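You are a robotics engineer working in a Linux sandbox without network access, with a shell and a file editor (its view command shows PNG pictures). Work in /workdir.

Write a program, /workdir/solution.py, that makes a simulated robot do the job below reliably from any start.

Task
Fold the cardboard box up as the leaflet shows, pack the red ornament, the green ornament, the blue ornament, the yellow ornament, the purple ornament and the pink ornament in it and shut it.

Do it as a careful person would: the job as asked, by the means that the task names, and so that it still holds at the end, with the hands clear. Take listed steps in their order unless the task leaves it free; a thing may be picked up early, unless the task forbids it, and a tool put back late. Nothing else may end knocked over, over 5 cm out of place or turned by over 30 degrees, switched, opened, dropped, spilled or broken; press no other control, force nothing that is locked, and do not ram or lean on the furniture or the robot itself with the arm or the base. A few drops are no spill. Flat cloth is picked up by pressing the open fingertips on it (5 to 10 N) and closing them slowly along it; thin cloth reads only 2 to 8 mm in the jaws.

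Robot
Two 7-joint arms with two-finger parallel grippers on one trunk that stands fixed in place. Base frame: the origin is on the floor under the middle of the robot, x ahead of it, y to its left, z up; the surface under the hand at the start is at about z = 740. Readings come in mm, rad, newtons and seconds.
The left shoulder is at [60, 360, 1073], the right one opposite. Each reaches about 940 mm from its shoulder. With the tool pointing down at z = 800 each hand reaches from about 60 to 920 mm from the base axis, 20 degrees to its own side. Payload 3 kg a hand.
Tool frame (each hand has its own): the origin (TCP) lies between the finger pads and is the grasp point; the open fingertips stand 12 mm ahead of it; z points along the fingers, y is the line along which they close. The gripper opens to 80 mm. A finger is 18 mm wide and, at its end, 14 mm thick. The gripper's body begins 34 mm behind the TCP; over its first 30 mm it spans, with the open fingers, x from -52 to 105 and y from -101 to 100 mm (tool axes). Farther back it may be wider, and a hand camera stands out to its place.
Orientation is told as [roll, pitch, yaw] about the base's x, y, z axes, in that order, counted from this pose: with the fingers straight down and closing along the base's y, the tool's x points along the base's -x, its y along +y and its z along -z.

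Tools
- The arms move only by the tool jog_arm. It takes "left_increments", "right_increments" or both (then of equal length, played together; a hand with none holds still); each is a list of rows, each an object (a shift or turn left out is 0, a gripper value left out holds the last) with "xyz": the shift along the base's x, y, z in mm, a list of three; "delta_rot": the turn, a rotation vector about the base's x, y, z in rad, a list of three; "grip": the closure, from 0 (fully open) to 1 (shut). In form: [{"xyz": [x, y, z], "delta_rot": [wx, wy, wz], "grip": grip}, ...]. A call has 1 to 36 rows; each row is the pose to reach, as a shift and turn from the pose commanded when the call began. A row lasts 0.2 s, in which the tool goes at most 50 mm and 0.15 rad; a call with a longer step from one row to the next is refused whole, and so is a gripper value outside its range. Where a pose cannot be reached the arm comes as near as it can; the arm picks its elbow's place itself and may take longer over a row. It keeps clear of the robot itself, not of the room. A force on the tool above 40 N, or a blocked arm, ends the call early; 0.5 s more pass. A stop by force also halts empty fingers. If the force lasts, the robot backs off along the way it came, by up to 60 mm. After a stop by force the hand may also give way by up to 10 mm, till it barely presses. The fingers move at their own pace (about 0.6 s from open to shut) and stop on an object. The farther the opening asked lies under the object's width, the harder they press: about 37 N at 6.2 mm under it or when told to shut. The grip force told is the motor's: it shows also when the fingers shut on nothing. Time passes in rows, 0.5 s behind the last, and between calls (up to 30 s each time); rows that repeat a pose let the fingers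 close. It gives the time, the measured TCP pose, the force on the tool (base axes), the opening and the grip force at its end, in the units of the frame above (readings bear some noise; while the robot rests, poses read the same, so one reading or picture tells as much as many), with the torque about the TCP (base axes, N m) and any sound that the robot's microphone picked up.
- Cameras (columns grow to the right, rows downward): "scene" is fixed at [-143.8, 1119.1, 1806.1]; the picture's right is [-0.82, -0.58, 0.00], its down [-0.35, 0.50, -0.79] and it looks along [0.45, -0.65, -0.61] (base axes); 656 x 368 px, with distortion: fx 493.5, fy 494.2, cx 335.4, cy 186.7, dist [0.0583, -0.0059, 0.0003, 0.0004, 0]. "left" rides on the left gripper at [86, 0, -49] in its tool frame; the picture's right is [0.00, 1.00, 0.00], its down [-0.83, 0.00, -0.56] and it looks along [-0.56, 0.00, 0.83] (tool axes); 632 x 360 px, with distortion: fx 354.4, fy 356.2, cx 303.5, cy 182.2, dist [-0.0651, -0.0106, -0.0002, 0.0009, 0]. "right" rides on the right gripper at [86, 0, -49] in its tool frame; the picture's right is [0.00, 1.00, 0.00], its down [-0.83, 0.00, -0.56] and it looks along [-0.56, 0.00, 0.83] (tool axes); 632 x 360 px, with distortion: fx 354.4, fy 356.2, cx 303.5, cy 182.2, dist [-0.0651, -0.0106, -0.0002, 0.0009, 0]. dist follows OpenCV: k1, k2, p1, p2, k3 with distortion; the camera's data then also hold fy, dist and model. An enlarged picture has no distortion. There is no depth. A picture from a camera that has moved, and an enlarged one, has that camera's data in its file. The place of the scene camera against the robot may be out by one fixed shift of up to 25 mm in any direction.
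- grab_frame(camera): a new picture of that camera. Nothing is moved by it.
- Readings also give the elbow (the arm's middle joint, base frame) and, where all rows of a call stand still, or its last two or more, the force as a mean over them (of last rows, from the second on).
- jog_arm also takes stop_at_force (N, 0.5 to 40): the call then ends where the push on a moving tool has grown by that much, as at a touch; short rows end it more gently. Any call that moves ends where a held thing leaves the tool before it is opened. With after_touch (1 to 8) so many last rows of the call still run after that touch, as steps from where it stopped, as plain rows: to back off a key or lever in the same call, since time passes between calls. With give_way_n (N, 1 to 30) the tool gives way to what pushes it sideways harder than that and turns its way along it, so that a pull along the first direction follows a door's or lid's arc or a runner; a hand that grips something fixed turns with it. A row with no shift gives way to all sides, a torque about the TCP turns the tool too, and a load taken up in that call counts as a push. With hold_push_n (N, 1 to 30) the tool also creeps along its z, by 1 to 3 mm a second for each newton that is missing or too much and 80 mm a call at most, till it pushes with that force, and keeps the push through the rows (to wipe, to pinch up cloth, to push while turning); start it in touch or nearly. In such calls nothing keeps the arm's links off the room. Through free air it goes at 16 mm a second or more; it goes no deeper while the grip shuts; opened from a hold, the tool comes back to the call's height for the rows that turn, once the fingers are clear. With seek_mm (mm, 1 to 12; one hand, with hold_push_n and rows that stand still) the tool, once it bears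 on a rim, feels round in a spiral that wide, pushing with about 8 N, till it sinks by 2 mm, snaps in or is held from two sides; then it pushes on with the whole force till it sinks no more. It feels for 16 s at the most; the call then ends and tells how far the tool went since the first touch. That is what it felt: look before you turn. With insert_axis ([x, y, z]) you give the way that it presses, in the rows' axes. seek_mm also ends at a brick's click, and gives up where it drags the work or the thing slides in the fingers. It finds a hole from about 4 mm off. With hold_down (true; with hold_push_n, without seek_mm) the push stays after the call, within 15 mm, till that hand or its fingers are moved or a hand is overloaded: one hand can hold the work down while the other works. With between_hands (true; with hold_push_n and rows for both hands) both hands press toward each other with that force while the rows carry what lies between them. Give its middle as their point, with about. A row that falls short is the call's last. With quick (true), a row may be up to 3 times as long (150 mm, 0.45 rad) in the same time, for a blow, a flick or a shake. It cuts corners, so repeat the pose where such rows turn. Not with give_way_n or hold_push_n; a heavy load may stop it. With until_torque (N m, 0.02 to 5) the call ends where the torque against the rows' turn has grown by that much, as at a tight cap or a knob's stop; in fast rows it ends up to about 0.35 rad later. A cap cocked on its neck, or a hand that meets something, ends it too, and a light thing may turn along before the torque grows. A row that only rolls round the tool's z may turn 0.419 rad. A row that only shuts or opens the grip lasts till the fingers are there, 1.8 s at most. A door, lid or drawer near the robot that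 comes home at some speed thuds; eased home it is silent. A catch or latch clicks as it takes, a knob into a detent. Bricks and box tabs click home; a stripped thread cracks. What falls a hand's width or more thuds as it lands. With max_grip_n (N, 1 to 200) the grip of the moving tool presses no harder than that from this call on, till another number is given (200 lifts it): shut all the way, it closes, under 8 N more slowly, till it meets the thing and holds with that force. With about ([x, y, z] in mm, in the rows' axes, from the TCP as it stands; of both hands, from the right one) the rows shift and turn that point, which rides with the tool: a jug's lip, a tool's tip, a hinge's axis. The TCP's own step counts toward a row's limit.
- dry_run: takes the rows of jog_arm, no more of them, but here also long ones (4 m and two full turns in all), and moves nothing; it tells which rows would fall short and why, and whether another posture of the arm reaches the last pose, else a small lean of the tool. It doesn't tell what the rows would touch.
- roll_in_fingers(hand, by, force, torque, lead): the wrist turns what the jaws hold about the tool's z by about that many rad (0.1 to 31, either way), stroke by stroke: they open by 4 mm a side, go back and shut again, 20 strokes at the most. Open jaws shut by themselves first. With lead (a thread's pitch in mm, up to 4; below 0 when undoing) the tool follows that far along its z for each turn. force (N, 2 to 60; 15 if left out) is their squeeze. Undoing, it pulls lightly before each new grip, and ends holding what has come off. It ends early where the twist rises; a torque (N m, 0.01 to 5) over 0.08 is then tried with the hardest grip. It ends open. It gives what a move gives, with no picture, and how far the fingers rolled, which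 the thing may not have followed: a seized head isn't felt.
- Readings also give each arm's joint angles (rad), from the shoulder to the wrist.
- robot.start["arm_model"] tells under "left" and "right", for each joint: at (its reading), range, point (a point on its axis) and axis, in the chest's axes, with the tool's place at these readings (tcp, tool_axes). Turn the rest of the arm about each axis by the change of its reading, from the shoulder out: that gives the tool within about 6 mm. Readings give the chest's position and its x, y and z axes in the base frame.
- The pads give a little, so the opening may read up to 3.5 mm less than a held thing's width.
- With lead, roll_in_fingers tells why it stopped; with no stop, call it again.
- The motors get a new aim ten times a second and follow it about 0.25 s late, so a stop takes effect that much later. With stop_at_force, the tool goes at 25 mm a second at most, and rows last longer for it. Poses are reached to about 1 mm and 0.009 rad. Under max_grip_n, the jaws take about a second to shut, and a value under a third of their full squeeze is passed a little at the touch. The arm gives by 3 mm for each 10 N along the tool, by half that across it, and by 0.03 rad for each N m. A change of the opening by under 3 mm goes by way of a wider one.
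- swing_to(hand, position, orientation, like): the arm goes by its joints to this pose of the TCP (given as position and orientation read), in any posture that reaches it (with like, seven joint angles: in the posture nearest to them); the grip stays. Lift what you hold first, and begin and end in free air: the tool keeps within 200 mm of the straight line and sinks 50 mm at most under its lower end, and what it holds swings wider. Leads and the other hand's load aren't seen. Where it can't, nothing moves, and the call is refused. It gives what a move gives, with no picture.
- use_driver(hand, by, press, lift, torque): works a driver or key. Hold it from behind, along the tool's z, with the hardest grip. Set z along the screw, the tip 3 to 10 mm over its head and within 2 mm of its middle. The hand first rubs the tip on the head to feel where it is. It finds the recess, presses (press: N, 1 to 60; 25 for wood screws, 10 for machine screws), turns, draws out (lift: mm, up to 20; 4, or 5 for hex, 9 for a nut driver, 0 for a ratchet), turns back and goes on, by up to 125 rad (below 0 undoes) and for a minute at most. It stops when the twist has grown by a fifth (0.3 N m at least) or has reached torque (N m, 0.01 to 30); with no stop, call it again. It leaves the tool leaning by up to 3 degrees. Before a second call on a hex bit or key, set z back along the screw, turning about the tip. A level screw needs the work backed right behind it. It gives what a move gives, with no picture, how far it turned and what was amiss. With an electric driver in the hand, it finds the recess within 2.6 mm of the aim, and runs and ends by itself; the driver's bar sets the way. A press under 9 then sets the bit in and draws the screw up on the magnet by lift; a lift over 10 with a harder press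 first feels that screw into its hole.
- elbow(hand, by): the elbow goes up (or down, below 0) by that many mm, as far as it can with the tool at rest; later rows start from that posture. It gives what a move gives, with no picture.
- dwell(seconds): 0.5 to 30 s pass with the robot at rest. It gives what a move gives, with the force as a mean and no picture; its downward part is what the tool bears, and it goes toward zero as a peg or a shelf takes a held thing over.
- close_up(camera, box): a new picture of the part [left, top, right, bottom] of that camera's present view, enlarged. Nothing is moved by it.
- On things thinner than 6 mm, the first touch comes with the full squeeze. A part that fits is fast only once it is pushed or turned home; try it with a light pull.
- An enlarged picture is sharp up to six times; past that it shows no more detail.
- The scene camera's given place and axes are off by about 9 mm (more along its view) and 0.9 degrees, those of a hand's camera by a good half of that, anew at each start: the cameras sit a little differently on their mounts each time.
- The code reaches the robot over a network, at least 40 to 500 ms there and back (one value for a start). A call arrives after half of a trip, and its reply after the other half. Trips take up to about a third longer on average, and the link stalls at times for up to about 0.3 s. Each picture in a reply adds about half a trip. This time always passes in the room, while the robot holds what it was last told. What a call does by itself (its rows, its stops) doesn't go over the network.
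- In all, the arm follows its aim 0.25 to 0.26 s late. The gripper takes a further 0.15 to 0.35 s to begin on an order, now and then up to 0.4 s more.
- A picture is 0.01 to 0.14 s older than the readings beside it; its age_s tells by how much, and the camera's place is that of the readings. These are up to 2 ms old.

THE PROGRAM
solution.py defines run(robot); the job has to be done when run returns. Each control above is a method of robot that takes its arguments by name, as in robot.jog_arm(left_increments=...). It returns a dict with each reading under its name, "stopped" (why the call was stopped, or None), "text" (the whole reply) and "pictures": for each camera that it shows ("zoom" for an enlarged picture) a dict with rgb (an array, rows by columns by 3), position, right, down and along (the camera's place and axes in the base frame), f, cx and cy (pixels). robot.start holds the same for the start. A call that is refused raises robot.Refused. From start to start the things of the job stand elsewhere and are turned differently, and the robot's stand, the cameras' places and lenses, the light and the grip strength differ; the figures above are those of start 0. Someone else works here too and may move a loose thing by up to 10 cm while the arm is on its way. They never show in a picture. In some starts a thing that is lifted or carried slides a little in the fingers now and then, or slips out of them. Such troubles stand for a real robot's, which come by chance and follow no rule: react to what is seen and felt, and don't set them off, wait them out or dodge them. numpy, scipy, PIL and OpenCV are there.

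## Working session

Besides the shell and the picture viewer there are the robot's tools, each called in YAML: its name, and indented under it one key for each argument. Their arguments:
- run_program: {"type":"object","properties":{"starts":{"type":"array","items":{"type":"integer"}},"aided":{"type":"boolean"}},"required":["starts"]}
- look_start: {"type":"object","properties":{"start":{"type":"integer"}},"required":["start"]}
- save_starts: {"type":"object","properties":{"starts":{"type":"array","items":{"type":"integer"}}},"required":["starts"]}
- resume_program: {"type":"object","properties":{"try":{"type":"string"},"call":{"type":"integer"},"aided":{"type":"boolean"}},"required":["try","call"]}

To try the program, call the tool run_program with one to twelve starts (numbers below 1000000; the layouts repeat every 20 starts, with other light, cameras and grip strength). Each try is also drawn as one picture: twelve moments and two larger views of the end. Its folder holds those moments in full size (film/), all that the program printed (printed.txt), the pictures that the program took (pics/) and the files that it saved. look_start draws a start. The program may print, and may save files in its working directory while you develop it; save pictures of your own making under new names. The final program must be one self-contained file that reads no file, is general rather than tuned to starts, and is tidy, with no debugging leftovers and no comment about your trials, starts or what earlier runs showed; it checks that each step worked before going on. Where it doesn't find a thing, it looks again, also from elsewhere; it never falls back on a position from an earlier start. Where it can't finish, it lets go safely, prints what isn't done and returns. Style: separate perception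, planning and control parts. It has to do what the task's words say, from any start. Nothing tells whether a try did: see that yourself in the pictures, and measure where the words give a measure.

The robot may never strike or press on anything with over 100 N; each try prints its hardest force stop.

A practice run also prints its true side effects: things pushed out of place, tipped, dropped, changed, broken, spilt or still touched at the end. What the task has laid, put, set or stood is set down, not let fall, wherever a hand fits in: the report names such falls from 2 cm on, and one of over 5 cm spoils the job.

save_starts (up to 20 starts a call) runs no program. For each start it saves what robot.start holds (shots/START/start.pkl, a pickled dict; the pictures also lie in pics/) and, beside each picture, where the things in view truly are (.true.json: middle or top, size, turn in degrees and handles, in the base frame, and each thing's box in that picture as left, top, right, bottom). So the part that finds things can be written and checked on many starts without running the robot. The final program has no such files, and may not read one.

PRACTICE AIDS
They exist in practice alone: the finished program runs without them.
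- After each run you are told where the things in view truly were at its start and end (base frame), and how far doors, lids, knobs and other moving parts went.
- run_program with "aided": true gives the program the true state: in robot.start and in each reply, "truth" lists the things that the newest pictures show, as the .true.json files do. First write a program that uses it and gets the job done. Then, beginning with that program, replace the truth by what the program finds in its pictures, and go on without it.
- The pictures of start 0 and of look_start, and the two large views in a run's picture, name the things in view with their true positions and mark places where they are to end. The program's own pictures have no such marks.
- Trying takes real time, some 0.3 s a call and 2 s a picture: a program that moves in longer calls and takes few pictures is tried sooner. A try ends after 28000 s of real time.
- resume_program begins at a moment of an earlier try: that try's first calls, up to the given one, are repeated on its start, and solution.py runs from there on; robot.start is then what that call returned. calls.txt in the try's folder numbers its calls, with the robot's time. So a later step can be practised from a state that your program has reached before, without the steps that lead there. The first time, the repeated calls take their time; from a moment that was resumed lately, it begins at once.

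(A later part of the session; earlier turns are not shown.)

```bash
cd /workdir; cat src/24_ornaments.py; cat src/60_job.py
```

```text
# ---- The ornaments: wooden discs with a coloured face inside a pale rim

COLOURS = {'red': (0.85, -0.6), 'green': (0.03, 0.62), 'blue': (-0.5, -0.1), 'yellow': (1.0, 0.6),
           'purple': (-0.1, -0.56), 'pink': (0.3, -0.38)}
PLAIN = ((0, 0), (0.25, 0.06), (0.45, 0.08), (0.7, 0.12), (1.0, 0.14))      # white, pale wood and card
FACE_RADIUS = 18.0


def fit_face(view, colour, centre):
    """Fits a level circle to the face's outline.  Returns its centre and the share of the outline that fits.

    Only from near by does the circle's size tell its height.
    """
    ring = vec(*[(cos(a), sin(a), 0) for a in range(0, 360, 6)])
    contrast = vec(*COLOURS[colour]) - PLAIN[1]
    strength = ((view.chroma - PLAIN[1]) @ contrast / (contrast @ contrast)).astype(np.float32)
    height, found = centre[2], 0.0
    slack = 12 if np.linalg.norm(centre - view.place) < 190 else 0.01
    for reach in (7, 3):
        radii = FACE_RADIUS + np.arange(-reach, reach, 0.25)
        pixels = view.project(centre + radii[:, None] * ring[:, None])
        values = np.clip(sample(strength, pixels, np.nan), 0, 1)
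        fall = np.nan_to_num(values[:, :-6] - values[:, 6:]) * np.linspace(1, 1.3, len(radii) - 6)
        edge = pixels[np.arange(len(ring)), fall.argmax(1) + 3][fall.max(1) > 0.35]
        if len(edge) < 12:
            return centre, 0.0

        def misses(c):
            return np.append(np.linalg.norm(view.at_height(edge, c[2]) - c, axis=1) - FACE_RADIUS, (c[2] - height) / slack)

        fit = least_squares(misses, centre, loss='cauchy', f_scale=0.4)
        centre, found = fit.x, np.sum(np.abs(fit.fun[:-1]) < 1.2) / len(ring)
    return centre, found


def round_patches(view, mask, z):
    """The middles of the mask's patches that would be as big as an ornament's face at that height."""
    closed = cv2.morphologyEx(mask, cv2.MORPH_CLOSE, np.ones((3, 3)))
    for contour in cv2.findContours(closed, cv2.RETR_EXTERNAL, cv2.CHAIN_APPROX_SIMPLE)[0]:
        hull = cv2.convexHull(contour)[:, 0]
        outline = view.at_height(hull.astype(float), z)[:, :2].astype(np.float32)
        middle, radius = cv2.minEnclosingCircle(outline)
        if len(hull) > 4 and 14 < radius < 26 and cv2.contourArea(outline) > 550:
            if mask[cv2.fillConvexPoly(np.zeros_like(mask), hull, 1) > 0].mean() > 0.45:
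                yield vec(*middle, z)


def find_ornaments(view, level):
    """The middle of each coloured face in the view; they are expected about that high above the table."""
    shades = vec(*COLOURS.values(), *PLAIN).astype(np.float32)
    nearest = np.sum((view.chroma[..., None, :] - shades) ** 2, -1).argmin(-1)
    faces = {}
    for index, colour in enumerate(COLOURS):
        mask = ((nearest == index) & (view.light > 3.1)).astype(np.uint8)
        fits = [fit_face(view, colour, middle) for middle in round_patches(view, mask, TABLE_Z + level)]
        face, found = max(fits, key=lambda fit: fit[1], default=(None, 0))
        if found > 0.45:
            faces[colour] = face
    return faces


# ======================================================================================
# Control: the job, step by step
# ======================================================================================

SIDES = tuple(hand + ' side' for hand in HANDS)
EARS = {hand: (hand + ' front ear', hand + ' back ear') for hand in HANDS}
WINGS = tuple(hand + ' wing' for hand in HANDS)
LID_FOLDS = ('back wall', 'lid', *WINGS)
CURLED = {'front wall': 50, 'wall top': 57, 'inner wall': 33}       # how the front strip springs back unless it is latched
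LATCHED = {'front wall': 90, 'wall top': 81, 'inner wall': 99}
GRIPPED_FOLDS = (('right', 'right wing'), ('left', 'left wing'), ('left', 'flap'))     # and the hand that grips each


class Folding(Bench):
    """The steps that fold the box up.  Each checks its outcome and raises Mishap if it is to be tried again."""

    def need(self, fold, low, high=360):
        if not low <= self.box.folds[fold] <= high:
            raise Mishap('the %s stands at %.0f degrees' % (fold, self.box.folds[fold]))

    def find_blank(self):
        """Finds the blank roughly from high up.  Returns it and the view."""
        for x, y in ((215, 140), (300, 40), (300, 240)):
            self.arms.move({'left': Frame(x, y, 0).path([survey_pose((0, 0, 460), 310)])}, rest=1)
            view = self.view('left')
            box = search_box([view], Box(Frame(500, y, 0)), 240, 44)
            box, found = fit_box([view], box, cameras=[self.cameras['left']], reaches=(14, 10, 7, 4))
            if found > WELL_FOUND:
                return box, view
        raise Mishap('the blank is not in sight')

    def survey(self):
        """Finds the blank, learns how the cameras sit and measures the free room round the blank."""
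        box, *views = self.find_blank()
        for pose in (survey_pose((-110, 165, 400), 50), watch_pose()):
            self.move({hand: [pose] for hand in HANDS}, frame=Frame(*box.frame.origin[:2], 0))
            views += [self.view(hand) for hand in HANDS]
        self.box, found = fit_box(views, box, cameras=list(self.cameras.values()))
        if found < WELL_FOUND or min(fit_box([view], self.box)[1] for view in views) < FOUND:
            raise Mishap('the blank is not where it was')
        near, far = free_length(views, self.box)
        right, left = free_width(views[1:3], self.box, working_x(near, far, self.box))
        self.room = near, far, lane_middle(self.box.frame.origin[1], right, left)

    def square_up(self):
        """Slides the flat blank to where both hands have room round it."""
        start, goal = self.box.frame, self.working_frame()
        if start.near(goal, 7, 4):
            return
        self.hover({hand: [shifted(drag_pose(), w=90)] for hand in HANDS})
        self.move({hand: descent(drag_pose()) for hand in HANDS})
        beyond = goal.moved(angle=0.3 * (goal.angle - start.angle))         # the card lags in a turn
        self.slide(dict.fromkeys(HANDS, drag_pose()), beyond, step=1.5)
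        self.box = self.box.placed(goal)
        self.stand_by(*HANDS)
        self.look(HANDS)
        if not self.box.frame.near(goal, 7, 4):
            raise Mishap('the blank did not come along')

    def lift_sides(self):
        """Bends the sides up far enough for a fingertip to get under their edges."""
        lowest, highest = sorted(self.box.folds[side] for side in SIDES)
        if lowest >= 11:
            return
        if highest < 5:
            self.square_up()
        self.hover({hand: [shifted(side_landing(), w=90)] for hand in HANDS})
        self.move({hand: descent(side_landing()) for hand in HANDS})
        self.move({hand: side_lift_path() for hand in HANDS})
        self.stand_by(*HANDS)
        self.look(HANDS, dict.fromkeys(SIDES, 28))
        for side in SIDES:
            self.need(side, 11)

    def crease_side(self, hand):
        """Folds that side far over, with a firm but limited push, so that it springs back upright."""
        other = OTHER[hand]
        up, stop = side_raise_path(self.box.folds[hand + ' side']), side_stop(self.box.folds[other + ' side'])
        come = {hand: side_approach(up[0]), other: side_approach(stop)}
        self.hover({side: path[:1] for side, path in come.items()})
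        self.move(come)
        self.move({hand: up, other: [stop]})
        angle, held = 128.0, 0
        for _ in range(14):
            angle = min(angle + np.clip((32 - np.linalg.norm(self.force(hand))) / 2, -2, 8), 167)
            self.move({hand: [side_push(angle)], other: [stop]}, step=1.5, rest=3)
            held += angle > 164
            if held == 3:
                break
        self.move(dict(zip((hand, other), side_leave_paths(stop))), rest=0)
        self.stand_by(*HANDS)
        self.look(HANDS, {hand + ' side': 88, other + ' side': self.box.folds[other + ' side'], **dict.fromkeys(EARS[hand], -20)})
        self.need(hand + ' side', 85)

    def crease_sides(self):
        """The higher side goes first: a finger holds the better on the other's edge, the lower that is."""
        for hand in sorted(HANDS, key=lambda hand: -self.box.folds[hand + ' side']):
            if self.box.folds[hand + ' side'] < 85:
                self.crease_side(hand)

    def fold_ear(self, side, end):
        """Folds the front (end -1) or back (end 1) ear of that side in."""
        ear = '%s %s ear' % (side, 'front' if end < 0 else 'back')
        hand, grasp, laid_out = side, 'base' if end < 0 else 'corner', list
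        if ear == 'left front ear' and self.box.frame.origin[0] < LEFT_REACHES_EAR:
            hand, grasp, laid_out = 'right', 'lid', across
        self.hold(OTHER[hand], grasp)
        if hand != side:
            self.move({hand: [low_pass_pose()]}, rest=0)
        over, back = ear_paths(end)
        self.move({hand: laid_out(over)}, rest=22)
        self.move({hand: laid_out(back)}, rest=0)
        if end < 0:
            push, leave = side_nudge_paths()
            self.move({hand: laid_out(push)}, rest=6)
            self.move({hand: laid_out(leave)}, rest=0)
        self.stand_by(hand)
        self.look([hand], {ear: 92, side + ' side': 88})
        self.need(ear, 80)

    def lift_front(self):
        hand = 'right'
        self.hold('left', 'base')
        start = strip_pose(-157, -1, -3, outside=True)
        self.move({hand: [shifted(start, w=130), shifted(start, w=70)] + descent(start)})
        self.move({hand: [strip_pose(-147.5, -0.8, -3, outside=True)]}, step=3)
        radius = 78.5
        for low, high in ((0, 8), (8, 18), (18, 30), (30, 43), (43, 56)):
            self.move({hand: [strip_edge(a, radius) for a in np.linspace(low, high, 4)[1:]]}, rest=2)
            radius += np.clip((self.force(hand) @ heading(180 - high) - 4.8) * 0.45, -2, 2)
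        self.move({hand: strip_leave_path()}, rest=0)
        self.stand_by(hand, pose=watch_pose(-70))
        self.look([hand], {'front wall': 20})
        self.need('front wall', 10)

    def roll_front(self):
        hand, folds = 'right', self.box.folds
        self.hold('left', 'base')
        path = wall_roll_path(folds['front wall'], folds['wall top'] + folds['inner wall'])
        self.move({hand: [shifted(path[0], w=60)] + path})
        self.box = self.box.folded(CURLED)
        self.release()
        self.move({'left': [watch_pose(60, 160, 150)]}, rest=0)
        self.arms.heard = ''
        self.clamp_inner_wall(hand)
        self.press_tabs_home(hand)
        self.stand_by(*HANDS)
        self.box = self.box.folded(LATCHED)
        self.look(HANDS)

    def clamp_inner_wall(self, hand):
        """Shuts the jaws on both walls, which brings the tabs over their slots."""
        self.move({hand: inner_wall_path()}, rest=0)
        for w in (12.5, 10, 8):
            for path in latch_paths(w):
                self.move({hand: path}, step=4, rest=2)
            if self.pose(hand).opening < 13:
                self.move({hand: [latch_pose(pitch=-3), latch_pose()]}, rest=2)
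                return
        raise Mishap('the tabs are stuck on the floor')

    def press_tabs_home(self, hand):
        """The jaws slide down the front wall and take the inner wall along, harder each time."""
        for grip, w, rocking in ((6, 7, 0), (10, 3, 0), (16, 1, 4)):
            if self.arms.heard.count('click') < 2:
                self.move({hand: [self.aim(hand)]}, rest=3, max_grip_n=grip)
                self.move({hand: [latch_pose(w=w, pitch=pitch) for pitch in (0, rocking, -rocking, 0)]}, step=2)
        self.move({hand: [latch_pose(-46, self.pose(hand).position[2] - TIP + 1, 0, 40)]}, max_grip_n=200)
        if self.arms.heard.count('click') < 2:
            raise Mishap('the tabs did not click home')

    def raise_back(self):
        self.hold('left', 'wall')
        tipping, lowering, up, down = back_wall_paths()
        self.move(dict(zip(HANDS, tipping)))
        self.move(dict(zip(HANDS, lowering)))
        self.move({'right': up}, rest=20)
        self.move({'right': down}, rest=0)
        self.stand_by('right', pose=lid_watch_pose())
        self.look(['right'], {'back wall': 44, 'lid': 3})
        self.need('back wall', 33)

    def bend_by_grip(self, hand, fold):
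        self.hold(OTHER[hand], 'corner')
        grip, bend, leave = (flap_paths if fold == 'flap' else wing_paths)(self.box.folds['back wall'], self.box.folds['lid'])
        self.move({hand: grip}, rest=3)
        if not 1.2 < self.pose(hand).opening < 6:
            raise Mishap('the fingers missed the %s' % fold)
        self.move({hand: bend}, rest=3)
        self.move({hand: leave}, rest=0)
        self.stand_by(hand, pose=lid_watch_pose())
        self.look([hand], {fold: 52, 'back wall': 44, 'lid': 1})
        self.need(fold, 38)


class Packing(Folding):
    """The steps that put the ornaments in, with the right hand while the left one watches."""

    def __init__(self, robot):
        super().__init__(robot)
        self.loose, self.packed = {}, {}        # the faces' middles: in the base frame; in the box frame

    def reach(self, path, **options):
        return self.move({'right': mirrored('right', path)}, **options)

    def note_ornaments(self, level=22.0):
        """Notes where the ornaments lie that the right hand sees, and returns their colours."""
        faces = find_ornaments(self.view('right'), level)
        for colour, face in faces.items():
            self.forget(colour)
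            if in_box(self.box.frame.to_local(face)):
                self.packed[colour] = self.box.frame.to_local(face)
            else:
                self.loose[colour] = face
        return list(faces)

    def forget(self, colour):
        self.loose.pop(colour, None)
        self.packed.pop(colour, None)

    def faces(self):
        return {**{colour: self.box.frame.to_local(face) for colour, face in self.loose.items()}, **self.packed}

    def find(self, colour):
        for u, v in SEARCH_PLACES:
            if colour not in self.faces():
                self.stand_by('right', pose=watch_pose(u, v, 200))
                self.note_ornaments()
        if colour not in self.faces():
            raise Mishap('the %s ornament is not in sight' % colour)

    def carrying(self):
        return abs(self.pose('right').opening - 2 * ORNAMENT_RADIUS) < 6

    def pick(self, colour):
        """Grips the ornament and returns the pose in which it did."""
        others = self.faces()
        face = others.pop(colour)
        grip = pick_pose(self.box, face, list(others.values()))
        here = mirrored('right', [self.aim('right')])[0]
        way = carry_path(here._replace(opening=grip.opening), grip)[1:2] if abs(here.position[1]) < 130 else []
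        self.reach([shifted(pose, w=20) for pose in way] + [at_level(grip, CARRY_LEVEL + 6)])
        self.forget(colour)
        self.note_ornaments()
        seen = self.faces().get(colour)
        if seen is None or np.linalg.norm((seen - face)[:2]) > 15:
            raise Mishap('the %s ornament is not where it was' % colour)
        self.forget(colour)
        grip = grip._replace(position=grip.position + seen - face)
        self.reach([shifted(grip, w=w) for w in (40, 25)])
        if self.reach([grip], step=4, stop_at_force=6):
            raise Mishap('the fingers met something beside the %s ornament' % colour)
        grip = grip._replace(opening=SHUT)
        self.reach([grip], max_grip_n=20)
        if not self.carrying():
            raise Mishap('the fingers missed the %s ornament' % colour)
        return grip

    def set_down(self, pose):
        """Lowers the ornament from above till it bears on something, and lets go there if that is low enough."""
        path = [at_level(pose, CARRY_LEVEL - 1), shifted(pose, w=14)] + descent(shifted(pose, w=-3))[2:]
        self.reach([step._replace(opening=SHUT) for step in path], step=5, stop_at_force=3)
        height = self.pose('right').position[2] - pose.position[2]
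        if height > 12:
            raise Mishap('something is in the way, %.0f mm above the ornament\'s place' % height)
        here = self.aim('right')._replace(opening=PUT_OPENING)
        self.move({'right': [here]})
        self.move({'right': [shifted(here, w=12), at_level(here, CARRY_LEVEL + 6)]})

    def pack(self, colour):
        self.find(colour)
        if colour in self.packed and well_packed(self.packed[colour]):
            return
        grip = self.pick(colour)
        try:
            slot = put_pose(self.box, list(self.packed.values()))
            self.reach(carry_path(grip, slot))
            self.box = self.box.placed(self.check_place(HANDS))
            if not self.carrying():
                raise Mishap('the %s ornament slipped out of the fingers' % colour)
            self.set_down(slot)
        except Trouble:
            if self.carrying() and self.aim('right').opening == SHUT:
                self.reach(carry_path(mirrored('right', [self.aim('right')])[0], grip))
                self.set_down(grip)
            raise
        self.packed[colour] = slot.position - (TIP - GRIP_DEPTH) * W
        self.note_ornaments(FLOOR + ORNAMENT_HEIGHT)

    def pack_all(self):
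        """Packs what isn't in the box yet and then looks in."""
        self.leave_in_place()
        self.stand_by('left', pose=watch_pose(20, 180, 300))
        for colour in COLOURS:
            self.pack(colour)
        self.stand_by('right', pose=watch_pose(0, 30, 200))
        self.look(HANDS)
        self.packed = {}
        self.note_ornaments(FLOOR + ORNAMENT_HEIGHT)
        for colour in COLOURS:
            if colour not in self.packed or not well_packed(self.packed[colour]):
                raise Mishap('the %s ornament does not lie well in the box' % colour)


class Job(Packing):
    """The steps that shut the box, and the order of all steps."""

    def put_wings_in(self):
        self.leave_in_place(LID_FOLDS)
        for hand, fold in GRIPPED_FOLDS:
            if self.box.folds[fold] < 35:
                self.bend_by_grip(hand, fold)
                return self.put_wings_in()
        come, over = lid_raise_paths(self.box.folds['back wall'], self.box.folds['lid'])
        self.hover({hand: path[:1] for hand, path in zip(HANDS, come)})
        self.move(dict(zip(HANDS, come)))
        self.move({'left': over})
        self.move({'right': stop_to_wing_path()})
        squeeze, lower, leave = (dict(zip(HANDS, paths)) for paths in wings_in_paths())
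        self.move(squeeze)
        if self.move(lower, stop_at_force=15):
            raise Mishap('a wing did not go in')
        self.move(leave)
        self.stand_by(*HANDS)
        self.box = self.box.placed(self.box.frame.moved(u=5))
        self.look(HANDS, dict(zip(LID_FOLDS, (90, 73, 88, 88))))
        self.need('lid', 62)
        for wing in WINGS:
            self.need(wing, 82)

    def tuck_flap(self):
        come, tuck = flap_tuck_paths(self.box.folds['lid'])
        self.hover({hand: path[:1] for hand, path in zip(HANDS, come)})
        self.move(dict(zip(HANDS, come)))
        self.move({'right': tuck})
        self.move({'left': back_stop_leave_path()}, rest=0)
        self.stand_by(*HANDS)
        self.look(HANDS, {'lid': 80, 'flap': 96})
        self.need('lid', 77)
        self.need('flap', 78)

    def shut_lid(self):
        press, leave = lid_shut_paths()
        self.hover({'right': [shifted(press[0], w=50)]})
        self.move({'right': press}, rest=10)
        self.move({'right': leave}, rest=0)
        self.stand_by(*HANDS)
        self.box = self.box.folded({'flap': 90})
        self.look(HANDS, {'lid': 90})
        self.need('lid', 85)

    def steps(self):
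        """What each step does, the step, and the folds that may have changed if it goes wrong."""
        return [('find the blank', self.survey, None),
                ('square the blank up', self.square_up, ()),
                ('lift the sides', self.lift_sides, SIDES),
                ('fold the sides up', self.crease_sides, SIDES + EARS['left'] + EARS['right']),
                *[('fold the %s front ear in' % hand, partial(self.fold_ear, hand, -1), (hand + ' front ear',)) for hand in HANDS],
                ('lift the front wall', self.lift_front, ('front wall',)),
                ('roll the front wall over', self.roll_front, ('front wall', 'wall top')),
                *[('fold the %s back ear in' % hand, partial(self.fold_ear, hand, 1), (hand + ' back ear',)) for hand in HANDS],
                ('raise the back wall', self.raise_back, ('back wall', 'lid')),
                *[('fold the ' + fold, partial(self.bend_by_grip, hand, fold), ('back wall', 'lid', fold)) for hand, fold in GRIPPED_FOLDS],
                ('pack the ornaments', self.pack_all, ()),
                ('put the wings in', self.put_wings_in, LID_FOLDS),
                ('tuck the flap in', self.tuck_flap, ('lid', 'flap')),
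                ('shut the lid', self.shut_lid, ('lid',))]

    def let_go(self):
        """Opens the jaws a little where they are, and draws both hands back."""
        for hand in HANDS:
            pose = self.aim(hand)._replace(opening=min(self.pose(hand).opening + 8, OPEN))
            if hand != self.holder and pose.position[2] < 220:
                with suppress(Mishap):
                    self.move({hand: [pose]}, max_grip_n=200)
                    self.move({hand: [shifted(pose, *-40 * pose.axes[:, 2])]}, rest=0)
        if self.holder:
            self.stand_by(OTHER[self.holder], pose=self.watching())
        self.release()
        self.stand_by(*HANDS, pose=self.watching())

    def attempt(self, step, folds, tries=5):
        self.doubted = None
        for tried in range(1, tries + 1):
            try:
                if tried > 1 and folds is not None:
                    self.let_go()
                    self.look(HANDS, {fold: self.box.folds[fold] for fold in folds})
                return step()
            except Mishap as mishap:
                print('Try %d: %s.' % (tried, mishap))
        raise Trouble('it went wrong %d times' % tries)


def run(robot):
    job = Job(robot)
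    steps = job.steps()
    for done, (task, step, folds) in enumerate(steps):
        try:
            job.attempt(step, folds)
        except (Trouble, robot.Refused) as trouble:
            print('Could not %s: %s.' % (task, trouble))
            print('Not done: %s.' % ', '.join(task for task, *_ in steps[done:]))
            with suppress(Trouble, robot.Refused):
                job.let_go()
            return
    print('The box is folded, packed and shut.')
```

```bash
cd /workdir; cp -r src src_bak_1425; ./mk2; wc -l solution.py; cat src/00_head.py src/40_arms.py src/50_bench.py
```

```text
1777 solution.py
"""Fold a cardboard mailer box from its flat blank, pack six ornaments in it and shut it.

The file has five parts: geometry, the model of the box, perception, planning and control.
Lengths are in mm and angles in degrees.  The box frame has its origin on the table under the
middle of the box's base: u points to the lid, v to the left and w up.
"""
import math
from collections import namedtuple
from contextlib import suppress
from functools import partial
from itertools import product

import cv2
import numpy as np
from scipy import ndimage
from scipy.optimize import least_squares
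from scipy.spatial.transform import Rotation

HANDS = ('left', 'right')
SIDE = {'left': 1, 'right': -1}
OTHER = {'left': 'right', 'right': 'left'}
TABLE_Z = 740.0


class Trouble(Exception):
    """A step cannot be finished."""


class Mishap(Trouble):
    """A try at a step went wrong; the step may be tried again."""


# ======================================================================================
# Geometry
# ======================================================================================

def vec(*values):
    return np.array(values, float)


def sin(angle):
    return math.sin(math.radians(angle))


def cos(angle):
    return math.cos(math.radians(angle))


def unit(v):
    return v / np.linalg.norm(v, axis=-1, keepdims=True)


def turn(axis, angle):
    """Rotation matrix about a unit axis."""
    x, y, z = axis
    k = np.array([[0, -z, y], [z, 0, -x], [-y, x, 0]])
    return np.eye(3) + sin(angle) * k + (1 - cos(angle)) * k @ k


def heading(angle):
    """Unit vector in the u-w plane, raised by the angle from the u axis."""
    return vec(cos(angle), 0, sin(angle))


U, V, W = np.eye(3)
TOOL_DOWN = np.diag([-1.0, 1.0, -1.0])

Pose = namedtuple('Pose', 'position axes opening')


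class Frame:
    """A place and a turn on the table."""

    def __init__(self, x, y, angle, z=TABLE_Z):
        self.origin, self.angle, self.axes = vec(x, y, z), angle, turn(W, angle)

    def to_base(self, points):
        return self.origin + points @ self.axes.T

    def to_local(self, points):
        return (points - self.origin) @ self.axes

    def moved(self, u=0.0, v=0.0, angle=0.0):
        x, y, z = self.to_base(vec(u, v, 0))
        return Frame(x, y, self.angle + angle, z)

    def towards(self, other, share):
        x, y, z = self.origin + share * (other.origin - self.origin)
        return Frame(x, y, self.angle + share * (other.angle - self.angle), z)

    def near(self, other, distance, angle):
        return np.linalg.norm(self.origin - other.origin) < distance and abs(self.angle - other.angle) < angle

    def path(self, poses):
        """Hand poses given in this frame, told in the base frame."""
        return [Pose(self.to_base(p.position), self.axes @ p.axes, p.opening) for p in poses]



# ======================================================================================
# Control: the arms
# ======================================================================================

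ROW_LENGTH, ROW_TURN, ROWS_A_CALL = 45.0, 0.14, 36


def rotation_between(start, end):
    return Rotation.from_matrix(end.axes @ start.axes.T).as_rotvec()


def blend(start, end, share):
    axes = Rotation.from_rotvec(share * rotation_between(start, end)).as_matrix() @ start.axes
    return Pose(start.position + share * (end.position - start.position), axes, end.opening)


class Arms:
    """Plays paths of hand poses, given in the base frame, and keeps the latest readings."""

    def __init__(self, robot):
        self.robot, self.reading = robot, robot.start
        self.aim = {hand: self.pose(hand) for hand in HANDS}
        self.halted = {}                        # the openings at which stops have left the jaws
        self.heard = ''

    def pose(self, hand):
        axes = Rotation.from_euler('xyz', self.reading[hand + '_orientation']).as_matrix() @ TOOL_DOWN
        return Pose(vec(*self.reading[hand + '_position']), axes, self.reading[hand + '_opening'])

    def force(self, hand):
        return vec(*self.reading[hand + '_wrist_force'])

    def picture(self, camera):
        return self.robot.grab_frame(camera=camera)['pictures'][camera]

    def move(self, paths, step=ROW_LENGTH, rest=0, **options):
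        """Moves the hands together through equally long paths.  True if a touch ended the move."""
        rows = self._rows(paths, step)
        rows += rows[-1:] * rest
        while rows:
            call = rows[:ROWS_A_CALL]
            increments = {hand + '_increments': [self._increment(hand, row[hand]) for row in call] for hand in paths}
            self._note(self.robot.jog_arm(**increments, **options))
            stopped, text = self.reading['stopped'], self.reading['text']
            if not stopped and 'out of reach' not in text:
                self.aim.update(call[-1])
                rows = rows[len(call):]
                continue
            if 'as much as was asked' in text:
                for hand in paths:
                    self._stopped_on_way(hand, call[-1][hand])
                return True
            for hand in paths:
                self.aim[hand] = self.pose(hand)._replace(opening=call[0][hand].opening)
                self.halted[hand] = self.pose(hand).opening
            if 'held thing' not in text:
                raise Mishap('the arm was stopped: %s' % (stopped or 'a place is out of reach'))
            rows = self._rows({hand: [row[hand] for row in rows[self._last_row() - 1:]] for hand in paths}, step)
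        return False

    def swing(self, hand, pose, posture):
        """Goes to the pose by the joints, into the posture nearest to the given one."""
        orientation = Rotation.from_matrix(pose.axes @ TOOL_DOWN.T).as_euler('xyz')
        self._note(self.robot.swing_to(hand=hand, position=pose.position.tolist(),
                                       orientation=orientation.tolist(), like=list(posture)))
        if self.reading['stopped']:
            self.aim[hand] = self.pose(hand)
            raise Mishap('the arm was stopped: %s' % self.reading['stopped'])
        self.aim[hand] = pose._replace(opening=self.aim[hand].opening)

    def _rows(self, paths, step):
        rows, last = [], {hand: self.aim[hand] for hand in paths}
        for poses in zip(*paths.values()):
            goal = dict(zip(paths, poses))
            count = math.ceil(max(max(np.linalg.norm(goal[hand].position - last[hand].position) / step,
                                      np.linalg.norm(rotation_between(last[hand], goal[hand])) / ROW_TURN, 1)
                                  for hand in paths))
            rows += [{hand: blend(last[hand], goal[hand], (k + 1) / count) for hand in paths} for k in range(count)]
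            last = goal
        return rows

    def _increment(self, hand, pose):
        row = {'xyz': (pose.position - self.aim[hand].position).tolist(),
               'delta_rot': rotation_between(self.aim[hand], pose).tolist()}
        if abs(pose.opening - self.halted.get(hand, math.inf)) > 3:     # for a smaller change they would open wide first
            self.halted.pop(hand, None)
            row['grip'] = float(np.clip(1 - pose.opening / OPEN, 0, 1))
        return row

    def _stopped_on_way(self, hand, goal):
        aim = self.aim[hand]
        way = goal.position - aim.position
        self.aim[hand] = blend(aim, goal, (self.pose(hand).position - aim.position) @ way / max(way @ way, 1e-9))

    def _last_row(self):
        return int(self.reading['text'].split('stopped in row ')[1].split()[0])

    def _note(self, reading):
        self.reading = reading
        self.heard += ' '.join(line for line in reading['text'].split('\n') if line.startswith('heard'))


# ======================================================================================
# Control: hands and eyes at the box
# ======================================================================================

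ELBOW_UP, ELBOW_OUT = (0, 0, 0, 2.3, 0, 0.8, -1.5), (1.7, -1, -1.4, 2.5, -1, 1.3, -0.6)
POSTURE = {'left': ELBOW_OUT, 'right': ELBOW_UP}
CLEAR_HEIGHT = 100.0                            # above this the fingers pass over the box


class Bench:
    """Moves the hands along paths in the box frame, holds the box and keeps track of it by sight."""

    def __init__(self, robot):
        self.arms = Arms(robot)
        self.cameras = {hand: Camera() for hand in HANDS}
        self.box = Box(Frame(500, 140, 0))
        self.holder, self.grasp = None, None
        self.doubted = None                     # the place of the box that a check from near by has called in question
        self.room = None                        # the x of the table's near and far end, and the y of the free lane

    # ---- Moving

    def move(self, paths, rest=1, frame=None, **options):
        """Plays paths that are laid out for the left hand; a shorter one waits at its end."""
        count = max(len(path) for path in paths.values())
        frame = frame or self.box.frame
        return self.arms.move({hand: frame.path(mirrored(hand, path + path[-1:] * (count - len(path))))
                               for hand, path in paths.items()}, rest=rest, **options)

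    def slide(self, poses, goal, **options):
        """Moves hands that keep their places on the box, so that it goes to the goal."""
        frames = slide_frames(self.box.frame, goal)
        self.arms.move({hand: [frame.path(mirrored(hand, [pose]))[0] for frame in frames] for hand, pose in poses.items()},
                       rest=1, **options)

    def swing(self, hand, pose, posture):
        self.arms.swing(hand, self.box.frame.path(mirrored(hand, [pose]))[0], posture)

    def local(self, hand, pose):
        """A pose of the base frame as the paths tell it."""
        frame = self.box.frame
        return mirrored(hand, [Pose(frame.to_local(pose.position), frame.axes.T @ pose.axes, pose.opening)])[0]

    def aim(self, hand):
        return self.local(hand, self.arms.aim[hand])

    def pose(self, hand):
        return self.local(hand, self.arms.pose(hand))

    def force(self, hand):
        return self.arms.force(hand) @ self.box.frame.axes * (1, SIDE[hand], 1)

    def stand_by(self, *hands, pose=None):
        """Lifts the hands clear and brings them, in their usual posture, to where they see the box."""
        pose = pose or watch_pose()
        paths = {}
        for hand in hands:
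            u, v, w = self.aim(hand).position
            back = [low_pass_pose()] if v < -30 and u < 0 else []
            paths[hand] = [shifted(self.aim(hand), w=max(CLEAR_HEIGHT - w, 0)), *back, pose]
        self.move(paths, rest=0)
        for hand in hands:
            self.swing(hand, pose, POSTURE[hand])

    # ---- Looking

    def view(self, hand):
        solids = np.concatenate([hand_solids(self.arms.pose(other), other != hand) for other in HANDS])
        return View(self.arms.picture(hand), self.cameras[hand], solids)

    def watching(self):
        return lid_watch_pose() if self.box.folds['back wall'] > 20 else watch_pose()

    def look(self, hands, expected=None):
        """Finds the box anew, if need be from higher up, and measures the folds that are expected to have changed."""
        expected = expected or {}
        for next_try in (watch_pose(0, 125, 380), None):
            box, found = track_box([self.view(hand) for hand in hands], self.box, expected, bool(self.holder))
            if found > FOUND:
                self.box = self.box.placed(box.frame).folded({fold: box.folds[fold] for fold in expected})
                return
            if next_try:
                self.stand_by(*hands, pose=next_try)
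        raise Mishap('the box is not in sight')

    def check_place(self, hands):
        """Makes sure that the box is still where it was, and returns the frame in which it is seen now."""
        box, found = fit_box([self.view(hand) for hand in hands], self.box)
        if found > FOUND and box.frame.near(self.box.frame, 5, 2):
            return box.frame
        doubted, self.doubted = self.doubted, None
        if doubted and doubted.near(self.box.frame, 3, 1.5):        # a better look has borne the place out since
            return self.box.frame
        self.doubted = self.box.frame
        raise Mishap('the box is not where it was')

    def hover(self, paths):
        """Brings the hands over the box and checks its place before they go down."""
        self.move(paths)
        self.check_place(HANDS)

    # ---- Holding

    def working_frame(self):
        near, far, y = self.room
        return Frame(working_x(near, far, self.box), y, 0)

    def hold(self, hand, grasp):
        """Holds the box with that hand in that grasp, the other hand standing by."""
        if (self.holder, self.grasp) == (hand, grasp):
            return
        if self.holder:
            last = self.holder
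            self.release()
            self.stand_by(last, pose=self.watching())
            self.look(HANDS)
        if GRASPS[grasp].opening == OPEN:
            self.press(hand, grasp)
        else:
            self.pinch(hand, grasp)

    def press(self, hand, grasp):
        """Holds the blank down."""
        pose = GRASPS[grasp]
        if grasp == 'lid':                      # the other arm has to reach in under this one
            self.swing(hand, watch_pose(120), ELBOW_UP)
        self.hover({hand: [shifted(pose, w=60)]})
        self.move({hand: [shifted(pose, w=w) for w in (35, 20, 10, 6)]}, rest=0)
        if not self.move({hand: [shifted(pose, w=-6)]}, step=1.5, rest=0, stop_at_force=4):
            raise Mishap('the holding hand did not meet the card')
        self.holder, self.grasp = hand, grasp
        self.move({hand: [self.aim(hand)]}, rest=4, hold_push_n=24, hold_down=True, insert_axis=[0, 0, -1])

    def pinch(self, hand, grasp):
        """Takes the box by its double front wall and slides it to where there is most room."""
        pose, goal = GRASPS[grasp], self.working_frame()
        self.hover({hand: [shifted(pose, w=68, opening=30)]})
        self.move({hand: [shifted(pose, w=23, opening=30)]}, rest=0)
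        self.move({hand: [shifted(pose, opening=30)]}, step=12)
        self.holder, self.grasp = hand, grasp
        self.move({hand: [pose]})
        if not 4 < self.pose(hand).opening < 13:
            raise Mishap('the fingers missed the front wall')
        if not self.box.frame.near(goal, 15, 5):
            self.slide({hand: pose}, goal)
            self.box = self.box.placed(goal)
            self.stand_by(OTHER[hand], pose=self.watching())
            self.look([OTHER[hand]])

    def leave_in_place(self, folds=()):
        """Lets the box stand free where there is most room, and measures those folds."""
        self.release()
        self.stand_by(*HANDS, pose=lid_watch_pose())
        self.look(HANDS, {fold: self.box.folds[fold] for fold in folds})
        if not self.box.frame.near(self.working_frame(), 25, 8):
            self.pinch('left', 'corner')
            self.release()
            self.stand_by('left', pose=lid_watch_pose())
            self.look(HANDS)

    def release(self):
        """The holding hand lets go and rises clear."""
        hand, self.holder = self.holder, None
        if hand:
            pose = self.aim(hand)
            if GRASPS[self.grasp].opening == SHUT:
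                pose = pose._replace(opening=30)
                self.move({hand: [pose]})
            self.move({hand: [shifted(pose, w=75)]}, rest=0)
```

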